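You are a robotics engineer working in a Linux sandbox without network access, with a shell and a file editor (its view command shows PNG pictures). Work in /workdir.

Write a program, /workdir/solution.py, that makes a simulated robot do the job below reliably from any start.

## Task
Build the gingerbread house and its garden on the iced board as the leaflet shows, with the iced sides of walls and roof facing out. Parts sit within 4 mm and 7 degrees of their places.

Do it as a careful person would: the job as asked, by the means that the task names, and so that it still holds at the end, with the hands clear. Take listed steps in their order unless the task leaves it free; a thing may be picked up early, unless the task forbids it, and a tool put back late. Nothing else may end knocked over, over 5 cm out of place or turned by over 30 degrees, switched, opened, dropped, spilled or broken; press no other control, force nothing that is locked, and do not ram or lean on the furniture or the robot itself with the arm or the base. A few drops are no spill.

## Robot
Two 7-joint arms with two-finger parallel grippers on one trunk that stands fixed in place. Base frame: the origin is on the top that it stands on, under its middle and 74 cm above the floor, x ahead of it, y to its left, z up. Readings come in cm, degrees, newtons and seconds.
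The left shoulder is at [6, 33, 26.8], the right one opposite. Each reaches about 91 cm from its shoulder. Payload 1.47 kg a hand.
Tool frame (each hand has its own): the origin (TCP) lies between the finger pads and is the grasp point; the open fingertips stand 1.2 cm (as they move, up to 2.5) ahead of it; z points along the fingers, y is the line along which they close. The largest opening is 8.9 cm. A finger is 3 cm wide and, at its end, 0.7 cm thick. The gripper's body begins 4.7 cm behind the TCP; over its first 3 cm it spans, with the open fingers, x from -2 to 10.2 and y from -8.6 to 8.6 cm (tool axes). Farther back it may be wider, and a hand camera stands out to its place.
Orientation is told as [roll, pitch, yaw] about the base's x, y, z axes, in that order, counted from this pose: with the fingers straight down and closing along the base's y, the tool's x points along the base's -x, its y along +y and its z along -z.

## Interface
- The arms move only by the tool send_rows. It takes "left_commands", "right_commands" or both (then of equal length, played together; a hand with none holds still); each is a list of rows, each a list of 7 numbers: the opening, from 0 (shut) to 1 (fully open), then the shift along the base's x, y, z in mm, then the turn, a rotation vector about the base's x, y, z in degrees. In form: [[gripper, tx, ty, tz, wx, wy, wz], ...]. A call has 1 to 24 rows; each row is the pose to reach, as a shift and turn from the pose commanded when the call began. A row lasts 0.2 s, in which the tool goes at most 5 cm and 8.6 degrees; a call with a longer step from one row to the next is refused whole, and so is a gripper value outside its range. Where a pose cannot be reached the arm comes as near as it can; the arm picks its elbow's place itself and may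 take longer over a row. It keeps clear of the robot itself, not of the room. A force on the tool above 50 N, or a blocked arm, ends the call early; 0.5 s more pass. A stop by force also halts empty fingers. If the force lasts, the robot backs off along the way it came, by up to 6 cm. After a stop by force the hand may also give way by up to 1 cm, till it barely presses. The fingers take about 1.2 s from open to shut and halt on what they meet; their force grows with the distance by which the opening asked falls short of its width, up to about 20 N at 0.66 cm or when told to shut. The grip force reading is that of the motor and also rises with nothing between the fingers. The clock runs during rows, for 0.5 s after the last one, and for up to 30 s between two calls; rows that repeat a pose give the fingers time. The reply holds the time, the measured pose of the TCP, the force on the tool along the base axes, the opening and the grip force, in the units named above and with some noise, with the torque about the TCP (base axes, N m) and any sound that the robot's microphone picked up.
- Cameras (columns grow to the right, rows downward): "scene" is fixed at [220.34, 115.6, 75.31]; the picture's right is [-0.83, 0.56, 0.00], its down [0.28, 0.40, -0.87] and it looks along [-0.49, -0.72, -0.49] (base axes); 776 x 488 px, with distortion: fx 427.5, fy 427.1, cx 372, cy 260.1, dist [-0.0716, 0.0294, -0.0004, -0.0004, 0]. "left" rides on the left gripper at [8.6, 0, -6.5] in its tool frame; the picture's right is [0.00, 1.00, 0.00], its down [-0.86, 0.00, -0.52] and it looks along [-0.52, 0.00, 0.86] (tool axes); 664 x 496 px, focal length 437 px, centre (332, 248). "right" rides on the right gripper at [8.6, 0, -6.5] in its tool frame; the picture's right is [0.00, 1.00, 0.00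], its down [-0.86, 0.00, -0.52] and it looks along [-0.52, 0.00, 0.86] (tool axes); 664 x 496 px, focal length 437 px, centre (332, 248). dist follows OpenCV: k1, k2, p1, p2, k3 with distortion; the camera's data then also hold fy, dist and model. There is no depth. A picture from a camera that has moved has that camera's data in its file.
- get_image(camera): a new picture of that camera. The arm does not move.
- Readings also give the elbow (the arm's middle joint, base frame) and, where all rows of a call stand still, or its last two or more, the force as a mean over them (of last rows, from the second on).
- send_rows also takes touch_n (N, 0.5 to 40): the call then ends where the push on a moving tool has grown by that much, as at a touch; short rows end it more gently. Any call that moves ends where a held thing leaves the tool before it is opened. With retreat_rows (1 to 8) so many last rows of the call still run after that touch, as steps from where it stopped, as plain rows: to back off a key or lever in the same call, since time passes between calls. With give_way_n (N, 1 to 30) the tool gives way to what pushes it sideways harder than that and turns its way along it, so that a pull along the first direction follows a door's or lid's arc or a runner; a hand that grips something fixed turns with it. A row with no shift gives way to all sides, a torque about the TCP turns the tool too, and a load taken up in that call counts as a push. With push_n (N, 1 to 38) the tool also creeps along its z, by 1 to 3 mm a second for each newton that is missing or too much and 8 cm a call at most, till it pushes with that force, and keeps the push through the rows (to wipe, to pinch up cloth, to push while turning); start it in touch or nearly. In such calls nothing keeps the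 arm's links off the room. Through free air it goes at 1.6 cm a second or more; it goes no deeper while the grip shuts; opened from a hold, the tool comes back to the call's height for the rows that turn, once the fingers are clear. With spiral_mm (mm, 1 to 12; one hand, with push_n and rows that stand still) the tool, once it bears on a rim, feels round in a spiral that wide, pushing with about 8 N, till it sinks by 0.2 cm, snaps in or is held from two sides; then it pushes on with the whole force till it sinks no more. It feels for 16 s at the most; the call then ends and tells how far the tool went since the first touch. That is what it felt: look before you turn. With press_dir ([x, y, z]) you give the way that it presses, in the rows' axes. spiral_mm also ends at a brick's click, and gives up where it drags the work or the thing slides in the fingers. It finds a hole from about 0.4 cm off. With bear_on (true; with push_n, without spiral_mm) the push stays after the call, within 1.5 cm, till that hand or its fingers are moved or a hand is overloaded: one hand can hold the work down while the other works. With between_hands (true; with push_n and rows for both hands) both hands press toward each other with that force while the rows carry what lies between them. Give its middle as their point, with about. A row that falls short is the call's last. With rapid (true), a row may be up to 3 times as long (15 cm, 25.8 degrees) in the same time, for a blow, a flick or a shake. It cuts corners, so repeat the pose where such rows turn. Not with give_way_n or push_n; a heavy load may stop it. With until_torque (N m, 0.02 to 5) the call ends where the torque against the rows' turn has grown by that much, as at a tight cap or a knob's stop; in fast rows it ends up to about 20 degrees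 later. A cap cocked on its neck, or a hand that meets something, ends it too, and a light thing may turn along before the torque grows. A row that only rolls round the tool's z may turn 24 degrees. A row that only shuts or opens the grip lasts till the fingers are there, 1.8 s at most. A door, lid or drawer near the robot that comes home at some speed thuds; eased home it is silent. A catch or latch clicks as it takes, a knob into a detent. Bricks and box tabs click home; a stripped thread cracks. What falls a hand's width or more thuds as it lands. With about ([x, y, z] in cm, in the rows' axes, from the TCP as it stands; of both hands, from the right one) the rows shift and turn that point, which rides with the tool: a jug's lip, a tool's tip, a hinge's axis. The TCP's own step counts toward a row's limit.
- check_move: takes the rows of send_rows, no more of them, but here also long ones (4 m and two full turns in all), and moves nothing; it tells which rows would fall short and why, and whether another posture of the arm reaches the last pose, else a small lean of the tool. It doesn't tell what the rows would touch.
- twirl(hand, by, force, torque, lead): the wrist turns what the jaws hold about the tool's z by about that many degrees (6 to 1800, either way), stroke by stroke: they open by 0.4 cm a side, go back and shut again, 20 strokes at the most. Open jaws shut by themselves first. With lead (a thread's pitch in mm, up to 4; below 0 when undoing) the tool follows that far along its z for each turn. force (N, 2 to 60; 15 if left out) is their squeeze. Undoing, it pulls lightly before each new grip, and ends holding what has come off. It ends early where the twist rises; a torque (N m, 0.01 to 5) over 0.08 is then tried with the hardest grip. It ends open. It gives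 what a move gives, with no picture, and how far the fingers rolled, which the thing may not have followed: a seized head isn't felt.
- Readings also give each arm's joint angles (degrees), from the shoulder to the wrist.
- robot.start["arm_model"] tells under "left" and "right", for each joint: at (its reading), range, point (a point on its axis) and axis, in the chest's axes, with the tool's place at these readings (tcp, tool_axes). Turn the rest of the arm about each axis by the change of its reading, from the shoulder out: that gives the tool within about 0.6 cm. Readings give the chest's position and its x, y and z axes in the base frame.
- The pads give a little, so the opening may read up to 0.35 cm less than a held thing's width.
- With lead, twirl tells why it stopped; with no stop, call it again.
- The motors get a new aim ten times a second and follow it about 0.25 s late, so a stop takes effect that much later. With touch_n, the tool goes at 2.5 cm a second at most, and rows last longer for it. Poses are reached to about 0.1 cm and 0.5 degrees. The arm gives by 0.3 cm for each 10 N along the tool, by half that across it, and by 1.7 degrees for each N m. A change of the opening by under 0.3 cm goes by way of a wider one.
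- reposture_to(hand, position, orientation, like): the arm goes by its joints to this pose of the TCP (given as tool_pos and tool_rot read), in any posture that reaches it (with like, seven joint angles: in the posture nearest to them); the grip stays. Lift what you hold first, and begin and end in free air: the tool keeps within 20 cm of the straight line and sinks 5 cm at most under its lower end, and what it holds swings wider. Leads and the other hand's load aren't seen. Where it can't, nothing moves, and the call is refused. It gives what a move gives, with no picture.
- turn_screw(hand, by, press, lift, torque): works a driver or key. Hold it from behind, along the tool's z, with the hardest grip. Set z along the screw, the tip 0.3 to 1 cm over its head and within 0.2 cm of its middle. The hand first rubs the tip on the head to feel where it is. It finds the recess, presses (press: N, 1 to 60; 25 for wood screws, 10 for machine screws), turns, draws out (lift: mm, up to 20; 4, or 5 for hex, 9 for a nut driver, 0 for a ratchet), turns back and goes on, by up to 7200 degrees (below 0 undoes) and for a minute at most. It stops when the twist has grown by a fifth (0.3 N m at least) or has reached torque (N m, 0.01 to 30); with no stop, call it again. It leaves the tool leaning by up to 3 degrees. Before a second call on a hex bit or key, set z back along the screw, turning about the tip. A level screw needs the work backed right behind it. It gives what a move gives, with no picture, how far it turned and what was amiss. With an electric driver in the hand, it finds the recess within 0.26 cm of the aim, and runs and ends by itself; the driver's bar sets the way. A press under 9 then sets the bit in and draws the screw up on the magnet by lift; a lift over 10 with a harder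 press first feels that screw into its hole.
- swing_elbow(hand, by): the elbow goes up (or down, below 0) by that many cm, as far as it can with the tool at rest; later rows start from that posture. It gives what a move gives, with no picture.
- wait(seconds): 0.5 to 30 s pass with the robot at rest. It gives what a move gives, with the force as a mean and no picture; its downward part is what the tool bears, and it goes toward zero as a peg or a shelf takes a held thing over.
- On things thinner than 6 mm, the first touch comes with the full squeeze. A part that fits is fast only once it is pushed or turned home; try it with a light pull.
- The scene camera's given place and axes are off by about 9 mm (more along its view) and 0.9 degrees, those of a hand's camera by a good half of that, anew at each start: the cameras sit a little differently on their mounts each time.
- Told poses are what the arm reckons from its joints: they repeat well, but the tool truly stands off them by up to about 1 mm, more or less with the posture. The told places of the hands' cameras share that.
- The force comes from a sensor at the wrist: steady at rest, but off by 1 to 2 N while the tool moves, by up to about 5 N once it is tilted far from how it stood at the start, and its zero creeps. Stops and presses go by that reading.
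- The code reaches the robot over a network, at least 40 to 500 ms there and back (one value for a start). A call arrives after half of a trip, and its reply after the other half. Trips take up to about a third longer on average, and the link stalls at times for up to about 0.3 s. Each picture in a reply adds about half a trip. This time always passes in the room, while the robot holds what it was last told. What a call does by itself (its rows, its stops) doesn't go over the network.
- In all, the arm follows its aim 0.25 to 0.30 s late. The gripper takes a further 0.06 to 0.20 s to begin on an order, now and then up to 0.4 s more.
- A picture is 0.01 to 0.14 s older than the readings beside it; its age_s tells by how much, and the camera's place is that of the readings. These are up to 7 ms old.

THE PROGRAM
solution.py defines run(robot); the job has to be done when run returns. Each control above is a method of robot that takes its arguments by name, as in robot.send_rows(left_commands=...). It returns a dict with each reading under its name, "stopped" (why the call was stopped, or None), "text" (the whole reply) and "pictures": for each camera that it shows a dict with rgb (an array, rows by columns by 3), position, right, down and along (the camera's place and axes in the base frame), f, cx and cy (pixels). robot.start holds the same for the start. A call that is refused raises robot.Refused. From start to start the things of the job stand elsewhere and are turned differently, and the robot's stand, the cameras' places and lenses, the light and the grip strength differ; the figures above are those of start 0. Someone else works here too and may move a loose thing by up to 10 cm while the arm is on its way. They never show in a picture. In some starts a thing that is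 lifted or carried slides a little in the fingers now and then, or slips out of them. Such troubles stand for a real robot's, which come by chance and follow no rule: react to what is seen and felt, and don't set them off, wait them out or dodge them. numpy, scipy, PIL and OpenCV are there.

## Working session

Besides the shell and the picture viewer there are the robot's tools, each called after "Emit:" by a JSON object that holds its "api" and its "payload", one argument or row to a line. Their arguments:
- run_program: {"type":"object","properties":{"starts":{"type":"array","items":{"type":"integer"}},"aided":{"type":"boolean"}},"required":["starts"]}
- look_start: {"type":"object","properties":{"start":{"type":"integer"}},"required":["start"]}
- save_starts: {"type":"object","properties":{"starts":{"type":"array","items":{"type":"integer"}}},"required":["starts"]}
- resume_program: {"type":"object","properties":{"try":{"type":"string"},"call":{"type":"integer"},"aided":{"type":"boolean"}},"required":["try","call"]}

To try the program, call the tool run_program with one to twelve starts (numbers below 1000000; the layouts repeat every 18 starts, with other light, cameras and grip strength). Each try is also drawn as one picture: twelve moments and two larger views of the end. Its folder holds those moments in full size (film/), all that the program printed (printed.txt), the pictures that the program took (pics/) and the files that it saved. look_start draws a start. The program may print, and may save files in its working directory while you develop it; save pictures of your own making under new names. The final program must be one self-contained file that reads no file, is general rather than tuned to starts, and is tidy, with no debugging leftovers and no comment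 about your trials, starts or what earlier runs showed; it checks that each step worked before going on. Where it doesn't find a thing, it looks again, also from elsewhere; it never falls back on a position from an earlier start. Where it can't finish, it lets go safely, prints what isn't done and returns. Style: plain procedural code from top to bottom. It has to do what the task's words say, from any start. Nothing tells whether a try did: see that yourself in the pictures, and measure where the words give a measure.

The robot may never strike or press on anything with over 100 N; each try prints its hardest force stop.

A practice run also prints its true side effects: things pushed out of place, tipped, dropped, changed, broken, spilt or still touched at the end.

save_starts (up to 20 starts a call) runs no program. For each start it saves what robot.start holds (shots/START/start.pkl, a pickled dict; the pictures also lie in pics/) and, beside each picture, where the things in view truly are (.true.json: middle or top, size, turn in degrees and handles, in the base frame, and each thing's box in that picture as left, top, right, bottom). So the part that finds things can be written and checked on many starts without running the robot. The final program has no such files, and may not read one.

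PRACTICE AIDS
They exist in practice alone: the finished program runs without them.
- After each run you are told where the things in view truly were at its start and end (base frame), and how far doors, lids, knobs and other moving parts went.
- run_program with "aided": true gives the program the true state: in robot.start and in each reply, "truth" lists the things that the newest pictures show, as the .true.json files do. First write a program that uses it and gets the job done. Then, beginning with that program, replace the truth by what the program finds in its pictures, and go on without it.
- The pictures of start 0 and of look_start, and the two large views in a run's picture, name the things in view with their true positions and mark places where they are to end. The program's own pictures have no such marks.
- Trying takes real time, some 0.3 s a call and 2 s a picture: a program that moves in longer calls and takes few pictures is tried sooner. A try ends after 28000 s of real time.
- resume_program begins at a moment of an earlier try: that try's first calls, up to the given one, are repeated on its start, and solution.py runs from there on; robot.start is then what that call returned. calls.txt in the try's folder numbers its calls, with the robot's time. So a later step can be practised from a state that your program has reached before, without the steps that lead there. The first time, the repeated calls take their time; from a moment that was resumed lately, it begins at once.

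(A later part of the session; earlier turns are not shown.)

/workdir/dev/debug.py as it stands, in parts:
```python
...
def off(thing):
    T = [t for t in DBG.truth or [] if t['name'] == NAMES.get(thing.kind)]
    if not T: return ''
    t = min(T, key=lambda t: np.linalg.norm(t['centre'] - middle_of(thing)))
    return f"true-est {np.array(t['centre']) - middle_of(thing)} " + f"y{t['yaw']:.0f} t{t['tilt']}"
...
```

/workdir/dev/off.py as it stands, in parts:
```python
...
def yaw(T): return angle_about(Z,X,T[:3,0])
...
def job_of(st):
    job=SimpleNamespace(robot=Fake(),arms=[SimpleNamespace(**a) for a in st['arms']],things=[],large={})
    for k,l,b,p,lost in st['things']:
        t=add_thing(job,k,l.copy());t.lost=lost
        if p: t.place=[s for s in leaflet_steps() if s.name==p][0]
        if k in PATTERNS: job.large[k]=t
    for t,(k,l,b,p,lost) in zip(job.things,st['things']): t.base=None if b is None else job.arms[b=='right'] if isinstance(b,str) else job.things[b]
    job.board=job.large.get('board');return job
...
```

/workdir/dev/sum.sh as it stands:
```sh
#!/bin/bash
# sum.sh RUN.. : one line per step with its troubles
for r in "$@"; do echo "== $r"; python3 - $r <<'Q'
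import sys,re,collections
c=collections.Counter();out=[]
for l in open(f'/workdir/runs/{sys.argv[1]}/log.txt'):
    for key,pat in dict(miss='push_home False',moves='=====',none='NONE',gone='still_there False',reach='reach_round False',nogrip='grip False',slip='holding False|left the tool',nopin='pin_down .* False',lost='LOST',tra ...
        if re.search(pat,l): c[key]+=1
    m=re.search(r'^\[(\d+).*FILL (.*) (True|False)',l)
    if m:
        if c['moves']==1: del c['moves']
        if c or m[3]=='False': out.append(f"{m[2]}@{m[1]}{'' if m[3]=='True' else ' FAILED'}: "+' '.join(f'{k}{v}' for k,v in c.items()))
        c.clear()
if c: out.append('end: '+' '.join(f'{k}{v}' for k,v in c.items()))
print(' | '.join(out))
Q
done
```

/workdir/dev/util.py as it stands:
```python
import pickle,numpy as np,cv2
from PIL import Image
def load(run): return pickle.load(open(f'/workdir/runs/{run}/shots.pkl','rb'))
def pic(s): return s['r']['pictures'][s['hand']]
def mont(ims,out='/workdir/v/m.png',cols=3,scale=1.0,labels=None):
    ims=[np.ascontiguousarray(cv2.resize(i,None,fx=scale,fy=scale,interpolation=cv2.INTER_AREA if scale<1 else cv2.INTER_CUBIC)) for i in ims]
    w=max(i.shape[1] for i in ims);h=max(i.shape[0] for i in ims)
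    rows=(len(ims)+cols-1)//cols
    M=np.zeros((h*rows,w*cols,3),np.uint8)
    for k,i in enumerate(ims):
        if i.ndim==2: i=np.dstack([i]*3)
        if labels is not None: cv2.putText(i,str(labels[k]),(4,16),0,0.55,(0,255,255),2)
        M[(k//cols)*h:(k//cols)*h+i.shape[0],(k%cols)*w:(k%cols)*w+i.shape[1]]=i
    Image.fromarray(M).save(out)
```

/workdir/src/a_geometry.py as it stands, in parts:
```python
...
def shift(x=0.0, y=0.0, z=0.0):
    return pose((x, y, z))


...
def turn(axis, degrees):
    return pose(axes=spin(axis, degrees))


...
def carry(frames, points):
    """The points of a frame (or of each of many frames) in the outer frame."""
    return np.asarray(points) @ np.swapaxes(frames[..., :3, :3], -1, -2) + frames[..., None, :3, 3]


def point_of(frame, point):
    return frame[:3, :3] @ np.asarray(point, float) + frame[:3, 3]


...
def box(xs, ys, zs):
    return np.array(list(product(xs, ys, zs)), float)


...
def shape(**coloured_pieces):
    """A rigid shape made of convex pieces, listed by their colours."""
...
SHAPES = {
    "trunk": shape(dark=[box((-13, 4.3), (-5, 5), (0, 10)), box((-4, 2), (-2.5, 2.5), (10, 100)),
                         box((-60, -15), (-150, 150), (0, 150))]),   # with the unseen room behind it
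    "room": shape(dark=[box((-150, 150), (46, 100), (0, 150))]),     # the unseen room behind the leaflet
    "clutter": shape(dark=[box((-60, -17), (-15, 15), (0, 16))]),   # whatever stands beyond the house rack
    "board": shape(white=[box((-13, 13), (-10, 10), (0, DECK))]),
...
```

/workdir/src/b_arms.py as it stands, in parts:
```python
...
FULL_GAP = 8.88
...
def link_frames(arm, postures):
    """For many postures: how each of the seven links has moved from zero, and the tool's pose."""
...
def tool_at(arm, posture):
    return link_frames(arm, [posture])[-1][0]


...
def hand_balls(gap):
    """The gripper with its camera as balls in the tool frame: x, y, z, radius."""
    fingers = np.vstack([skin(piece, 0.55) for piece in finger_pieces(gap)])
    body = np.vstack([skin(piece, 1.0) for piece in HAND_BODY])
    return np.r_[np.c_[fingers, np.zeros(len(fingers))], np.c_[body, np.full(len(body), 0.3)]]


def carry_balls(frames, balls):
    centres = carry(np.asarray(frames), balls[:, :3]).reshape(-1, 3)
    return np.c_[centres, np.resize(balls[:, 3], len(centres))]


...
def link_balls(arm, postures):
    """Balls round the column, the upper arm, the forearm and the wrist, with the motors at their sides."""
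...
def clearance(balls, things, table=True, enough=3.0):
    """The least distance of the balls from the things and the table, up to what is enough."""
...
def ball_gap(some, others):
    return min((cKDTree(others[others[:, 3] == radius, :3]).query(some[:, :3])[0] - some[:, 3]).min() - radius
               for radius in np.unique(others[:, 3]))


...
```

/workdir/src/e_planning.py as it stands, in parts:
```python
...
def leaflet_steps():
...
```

```bash
cd /workdir && mkdir -p keep && cp -r src keep/src_032 && dev/sum.sh $(ls runs | grep ^032) && cat > dev/chk.py <<'E'
# chk.py RUNPREFIX : true end poses against the places (aided runs)
exec(open('dev/off.py').read())
N={'back gable':'gable with window','front gable':'gable with doorway','wall':'side wall cookie','roof':'roof cookie','door':'red door cookie','chimney':'chimney cookie','tree foot':'tree cookie with a foot','tree tip':'tree cookie with a tip','cane':'candy cane','purple gumdrop':'gumdrop','orange gumdrop':'gumdrop'}
for f in sorted(glob.glob(f'runs/{sys.argv[1]}*/log.pkl')):
    D=pickle.load(open(f,'rb'));T=[t for l in D['log'][::-1] for t in l['truth'] or []]
    b=[t for t in T if t['name']=='iced board'][0];B=shift(*b['centre'][:2])@turn(Z,b['yaw']);o=[]
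    for s in leaflet_steps():
        P=B@s.poses[0];m=point_of(P,SHAPES[s.kind].middle)
        t=next((t for t in T if t['name']==N[s.kind] and np.linalg.norm(t['centre']-m)<1.5),None)
        if t is None: o.append(s.name+' MISSING');continue
        dy=(t['yaw']-yaw(P)+180)%360-180;dy=0 if 'gum' in s.kind else (dy+90)%180-90 if len(s.poses)>1 else dy
        o.append(f"{s.kind[:2]}{np.linalg.norm(t['centre']-m)*10:.1f}/{abs(dy):.0f}/{abs(t['tilt']-(50 if s.kind=='roof' else 0))}")
    print(f[5:16],*o)
E
python3 dev/chk.py 032; cat > dev/legs.py <<'E'
exec(open('dev/off.py').read())
pole=SimpleNamespace(shape=shape(dark=[box((-4,2),(-2.5,2.5),(10,100)),box((-13, 4.3), (-5, 5), (0, 10))]),base=None,local=np.eye(4))
allr=[]
for f in sorted(glob.glob(f'runs/{sys.argv[1]}*/log.pkl')):
    D=pickle.load(open(f,'rb'));j=job_of(D['end'])
    for L in D['legs']:
        h=L['hand']=='right';arm,other=j.arms[h],j.arms[1-h];q0,q=L['q'][h],np.array(L['like']);Q=np.linspace(q0,q,12)
        coarse=hand_balls(FULL_GAP)[::25]+(0,0,0,1)
        col,up,fo,wr=link_balls(arm,Q);hand=carry_balls(link_frames(arm,Q)[-1],coarse)
        O=np.vstack(link_balls(other,[L['q'][1-h]])+[carry_balls(link_frames(other,[L['q'][1-h]])[-1],coarse)])
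        own=min(ball_gap(carry_balls(link_frames(arm,[x])[-1],coarse),np.r_[link_balls(arm,[x])[1],link_balls(arm,[x])[2][:4]]) for x in Q[::2])
        feat=np.array([ball_gap(np.r_[hand,wr],col),clearance(np.r_[hand,wr,fo,up],[pole],table=False,enough=20),ball_gap(np.r_[hand,wr,fo,up],O),own])
        if L['end'] is None: tag='REF'
        else:
            e=np.array(L['end']);ex=L['t1']-L['t0']-np.abs(e-q0).max()/50;el=np.linalg.norm(np.diff(carry(link_frames(arm,[q,e])[2],arm.points[3:4])[:,0],axis=0))
            tag=f'slow{ex:.1f}'*int(ex>2.9)+f' off{np.abs(e-q).max():.0f} el{el:.0f}'*int(np.abs(e-q).max()>35 or el>5)+' stopped'*bool(L['stopped'])
        allr.append((tag,feat))
        if tag: print(f[5:16],L['n'],L['hand'][0],tag,feat.round(),q0.round(),q.round(),tool_at(arm,q0)[:3,3].round(),tool_at(arm,q)[:3,3].round())
F=np.array([f for t,f in allr if not t]);print(len(F),np.percentile(F,[0,1,5],axis=0))
E
python3 dev/legs.py 032 | sed -E 's/ +/ /g; s/\. / /g; s/\.\]/]/g; s/\[ /[/g'
```

```text
== 032_start18
gable with the window@144: moves2 | left wall@230: miss5 | right wall@289: miss2 | door@390: miss2 | chimney@515: off3 | right tree foot@605: miss1 | left candy cane@779: moves2 | right candy cane@846: moves2 | gumdrop 2@933: moves2 nogrip1 | gumdrop 3@976: miss1
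== 032_start19
gable with the doorway@271: miss4 | right tree tip@655: recentre1 | left candy cane@726: moves2 | right candy cane@804: moves2 refused1 miss1 side1 | gumdrop 2@891: miss2
== 032_start22
gable with the window@121: miss1 | left wall@211: miss5 | gable with the doorway@299: off1 | left tree foot@533: miss2 | left candy cane@762: moves2 | right candy cane@836: moves2 | gumdrop 3@976: miss4
== 032_start23
gable with the window@123: off1 miss1 | right wall@200: recentre1 LATCH1 | door@295: miss1 | chimney@419: nopin1 | right tree foot@528: miss3 | left tree tip@591: recentre1 | left candy cane@748: moves3 refused3 | right candy cane@819: moves2
== 032_start27
left wall@155: off1 | chimney@407: off2 nopin1 | left tree foot@580: miss13 | right tree foot@627: leant11 | left candy cane@802: moves3 gone1 reach1 | right candy cane@954: moves4 refused9 travel1 unput1 off1 miss1 | gumdrop 1@999: miss1 | gumdrop 4@1146: moves3 unput1
== 032_start31
left wall@164: off1 miss2 | gable with the doorway@259: miss1 | door@415: miss11 | left candy cane@787: moves2 | right candy cane@849: moves2 | gumdrop 2@938: miss3 | gumdrop 3@1082: moves4 slip6 unput2 travel1 nopin1
== 032_start39
left candy cane@652: moves2 | right candy cane@721: moves2 | gumdrop 4@852: miss1
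== 032_start44
gable with the window@127: nopin2 | left wall@195: miss2 | right roof@417: miss1 | left tree foot@544: miss2 | left tree tip@673: recentre1 | left candy cane@878: moves4 gone1 reach1 nopin1 refused4 | right candy cane@998: moves4 refused5 travel1 unput1 | gumdrop 1@1042: miss1 | gumdrop 2@1091: miss1
032_start18 ba1.8/0/0 wa1.5/0/0 wa1.9/0/0 fr1.1/0/0 do1.4/0/0 ro2.5/0/0 ro2.0/0/0 ch1.3/0/0 tr1.4/0/0 tr1.2/0/0 tr1.5/0/0 tr1.2/0/0 ca3.0/0/5 ca2.0/1/5 or1.7/0/0 gumdrop 2 MISSING gumdrop 3 MISSING gumdrop 4 MISSING
032_start19 ba1.5/0/0 wa1.1/0/0 wa1.1/0/0 fr1.5/0/0 do1.0/0/0 ro2.1/0/0 ro2.1/0/0 ch2.0/0/0 tr1.0/0/0 tr1.4/0/0 tr1.0/0/0 tr2.3/0/0 ca2.8/0/5 ca2.2/0/5 or1.1/0/0 gumdrop 2 MISSING gumdrop 3 MISSING gumdrop 4 MISSING
032_start22 ba0.6/0/0 wa1.2/0/0 wa0.8/0/0 fr1.5/0/0 do1.4/0/0 ro1.7/0/0 ro1.9/0/0 ch2.1/0/0 tr1.4/0/0 tr1.7/0/0 tr1.8/0/0 tr1.7/0/0 ca2.2/0/5 ca2.7/0/5 or2.2/0/0 gumdrop 2 MISSING gumdrop 3 MISSING gumdrop 4 MISSING
032_start23 ba1.5/0/0 wa1.1/0/0 wa2.1/0/0 fr1.5/0/0 do2.0/0/0 ro0.6/0/0 ro2.5/0/0 ch2.0/0/0 tr1.0/0/0 tr2.0/0/0 tr2.0/0/0 tr2.0/0/0 ca2.2/1/5 ca2.8/0/5 or1.1/0/0 gumdrop 2 MISSING gumdrop 3 MISSING gumdrop 4 MISSING
032_start27 ba1.5/0/0 wa1.2/0/0 wa1.8/0/0 fr1.5/1/0 do1.4/1/0 ro1.7/1/0 ro2.8/1/0 ch2.1/1/0 tr1.6/0/0 tr1.7/0/0 tr1.6/0/0 tr2.7/1/0 ca2.2/0/5 ca2.7/1/5 or0.6/0/0 gumdrop 2 MISSING gumdrop 3 MISSING gumdrop 4 MISSING
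032_start31 ba2.1/0/0 wa0.9/0/0 wa2.7/0/0 fr1.6/0/0 do2.2/0/0 ro1.7/0/0 ro1.3/0/0 ch1.8/0/0 tr1.3/0/0 tr2.2/0/0 tr1.3/0/0 tr2.2/0/0 ca2.0/0/5 ca2.5/1/1 or1.6/0/0 pu2.0/0/0 gumdrop 3 MISSING gumdrop 4 MISSING
032_start39 ba0.8/0/0 wa1.2/0/0 wa0.8/0/0 fr1.5/0/0 do1.4/0/0 ro3.5/0/0 ro1.3/0/0 ch2.1/0/0 tr1.4/0/0 tr0.7/0/0 tr1.6/0/0 tr0.8/0/0 ca2.8/0/5 ca2.1/0/4 or2.2/0/0 gumdrop 2 MISSING gumdrop 3 MISSING gumdrop 4 MISSING
032_start44 ba0.8/0/0 wa0.7/0/0 wa0.5/0/0 fr1.3/0/2 do0.7/0/0 ro1.6/0/0 ro1.6/0/0 ch0.7/0/0 tr1.1/0/0 tr0.3/0/0 tr1.1/0/0 tr0.4/0/1 ca2.6/1/5 ca1.8/0/5 or1.0/0/0 pu0.6/0/0 gumdrop 3 MISSING gumdrop 4 MISSING
032_start18 489 r off141 el28 [9 1 6 10] [49 -52 -2 154 -5 82 25] [81 -75 4 145 8 66 -4] [21 -19 24] [6 -7 46]
032_start18 510 r off58 el26 [15 2 8 13] [69 -50 11 151 -28 44 -41] [69 -70 15 150 -10 51 63] [19 1 36] [13 -3 45]
032_start19 740 l REF [9 20 50 11] [-31 -23 -3 165 21 42 64] [-51 31 5 119 41 97 -158] [31 44 9] [39 43 11]
032_start23 295 r slow3.0 [20 20 6 9] [17 -25 0 137 25 59 106] [33 -51 -39 117 -30 104 88] [41 -15 28] [30 -52 39]
032_start23 651 l REF [1 20 52 4] [43 -31 -39 166 152 -42 -101] [12 -15 -12 154 75 -3 -30] [19 36 9] [49 41 18]
032_start23 653 l REF [9 20 52 13] [28 -23 -26 160 114 -22 -66] [12 -15 -12 154 75 -3 -30] [37 44 13] [49 41 18]
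032_start23 655 l REF [12 20 51 14] [10 -14 -10 154 78 -3 -32] [-19 1 14 142 -1 36 40] [49 41 18] [46 37 8]
032_start23 715 r slow3.0 [38 19 20 12] [36 34 12 88 49 42 5] [34 -8 -13 103 9 73 46] [49 23 19] [50 -13 39]
032_start23 946 r slow2.9 [21 20 8 9] [17 10 -6 121 43 57 64] [33 -51 -39 117 -30 104 88] [51 -13 16] [30 -52 39]
032_start27 819 l REF [22 20 50 12] [-33 -24 19 132 -115 -29 -21] [-46 -10 20 127 -60 20 -62] [52 27 36] [56 59 35]
032_start27 821 l REF [33 18 48 11] [-133 -50 73 103 -116 -41 24] [-117 -33 60 106 -75 -1 -18] [57 59 35] [55 69 60]
032_start27 823 l REF [36 17 49 12] [-139 -52 58 92 -102 -25 30] [-120 -34 52 101 -68 7 -14] [55 69 60] [45 74 70]
032_start27 825 l REF [34 17 51 11] [-162 -58 44 76 -105 -36 61] [-101 -16 47 109 -34 39 -59] [45 74 70] [37 81 48]
032_start27 827 l off24 el7 [36 20 52 9] [-175 -36 90 61 -163 -54 90] [-106 -15 57 99 -83 -8 42] [37 81 52] [58 65 61]
032_start27 828 l REF [31 20 51 13] [-130 -30 65 93 -88 -24 64] [-84 -12 45 115 -46 7 29] [58 65 61] [58 66 49]
032_start27 830 l REF [36 18 50 11] [-145 -44 69 89 -105 -42 119] [-118 -32 58 101 -80 -22 87] [58 66 49] [59 61 62]
032_start27 832 l REF [32 18 50 13] [-122 -34 58 100 -80 -25 91] [-91 -19 47 113 -55 -2 56] [59 61 62] [57 64 57]
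032_start27 834 l REF [31 18 50 12] [-132 -39 62 93 -103 -31 127] [-84 -17 44 115 -53 3 60] [57 64 57] [57 65 53]
032_start27 836 l REF [23 17 50 12] [-136 -42 64 93 -105 -35 138] [-37 6 25 137 -4 38 -6] [57 65 53] [48 42 8]
032_start31 957 l stopped [27 20 51 14] [6 7 -3 129 0 45 32] [6 3 -4 126 -5 47 46] [52 30 12] [54 32 16]
032_start31 979 l stopped [27 19 32 12] [-7 7 11 129 -2 45 -17] [39 34 11 81 -6 66 -64] [52 30 12] [49 -13 17]
032_start39 314 l slow3.2 [37 20 7 11] [4 29 17 70 30 87 -14] [-15 -2 6 95 14 89 20] [59 4 33] [52 33 38]
032_start39 586 r slow3.3 [21 20 5 9] [20 -5 6 124 26 49 110] [39 -54 -40 117 -33 107 92] [48 -6 25] [30 -52 39]
032_start39 619 r slow3.4 [33 14 7 14] [55 29 8 104 -77 6 -18] [51 8 -4 107 -66 31 10] [32 30 16] [54 11 34]
032_start39 652 r slow3.2 [22 20 7 8] [10 24 -12 94 25 91 32] [39 -54 -40 117 -33 107 92] [53 -24 18] [30 -52 39]
032_start39 781 r slow3.2 [27 20 7 11] [8 18 -6 109 40 65 60] [23 -18 -23 113 3 86 76] [57 -20 16] [44 -32 36]
032_start44 786 l REF [2 20 48 5] [-57 -10 -14 169 -139 -40 32] [-11 -26 -10 165 -64 23 -60] [23 37 9] [39 47 14]
032_start44 787 l REF [2 20 48 5] [-57 -10 -14 169 -139 -40 32] [-34 -18 -12 167 -101 -9 -14] [23 37 9] [36 46 10]
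032_start44 789 l REF [6 20 48 13] [-35 -17 -10 165 -108 -10 -6] [-11 -26 -10 165 -64 23 -60] [36 46 10] [39 47 14]
032_start44 826 l REF [4 7 34 9] [21 -34 9 168 19 74 18] [4 4 36 148 21 86 -166] [16 21 11] [12 16 11]
032_start44 892 l REF [1 8 31 8] [4 -18 27 161 -72 -4 88] [-5 -26 44 165 -151 -38 114] [37 7 14] [15 21 7]
032_start44 893 l REF [7 13 31 13] [4 -18 27 161 -72 -4 88] [-1 -22 36 163 -112 -21 101] [37 7 14] [24 8 10]
032_start44 895 l REF [1 6 29 8] [60 -29 -23 177 -58 6 42] [-5 -26 44 165 -151 -38 114] [24 8 10] [15 21 7]
032_start44 897 l REF [-2 7 30 12] [91 -58 -57 181 -84 36 38] [50 -40 -11 172 -121 0 82] [20 8 11] [25 7 16]
032_start44 932 l REF [4 7 34 9] [30 -33 -1 168 14 72 23] [6 3 34 148 21 86 -166] [16 21 11] [12 16 11]
1576 [[-2.04 -3.43 2.16 3.23]
 [2.86 2.04 5.36 5.82]
 [10.14 6.2 6.42 7.62]]
```

```bash
cd /workdir && ls && wc -l src/*.py && cat mk.sh && ls runs | tail -12 && df -h . | tail -1
```

```text
dev
keep
mk.sh
pics
runs
shots
solution.py
src
start0
v
  278 src/a_geometry.py
  382 src/b_arms.py
  434 src/c_vision.py
  302 src/d_finding.py
  228 src/e_planning.py
  219 src/f_handling.py
  156 src/g_job.py
 1999 total
#!/bin/bash
# mk.sh [final|extra.py]
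cd /workdir; python3 - "$@" <<'P'
import glob,sys
s='\n\n'.join(open(f).read() for f in sorted(glob.glob('src/*.py')))
if sys.argv[1:]!=['final']: s+=''.join(open(f).read() for f in sys.argv[1:])+open('dev/debug.py').read()
open('solution.py','w').write(s);compile(s,'solution.py','exec');print(len(s.split('\n')),'lines')
P
029_start33
030_start33
031_start20
031_start30
032_start18
032_start19
032_start22
032_start23
032_start27
032_start31
032_start39
032_start44
/dev/vda        252G  8.3G   73G  11% /
```

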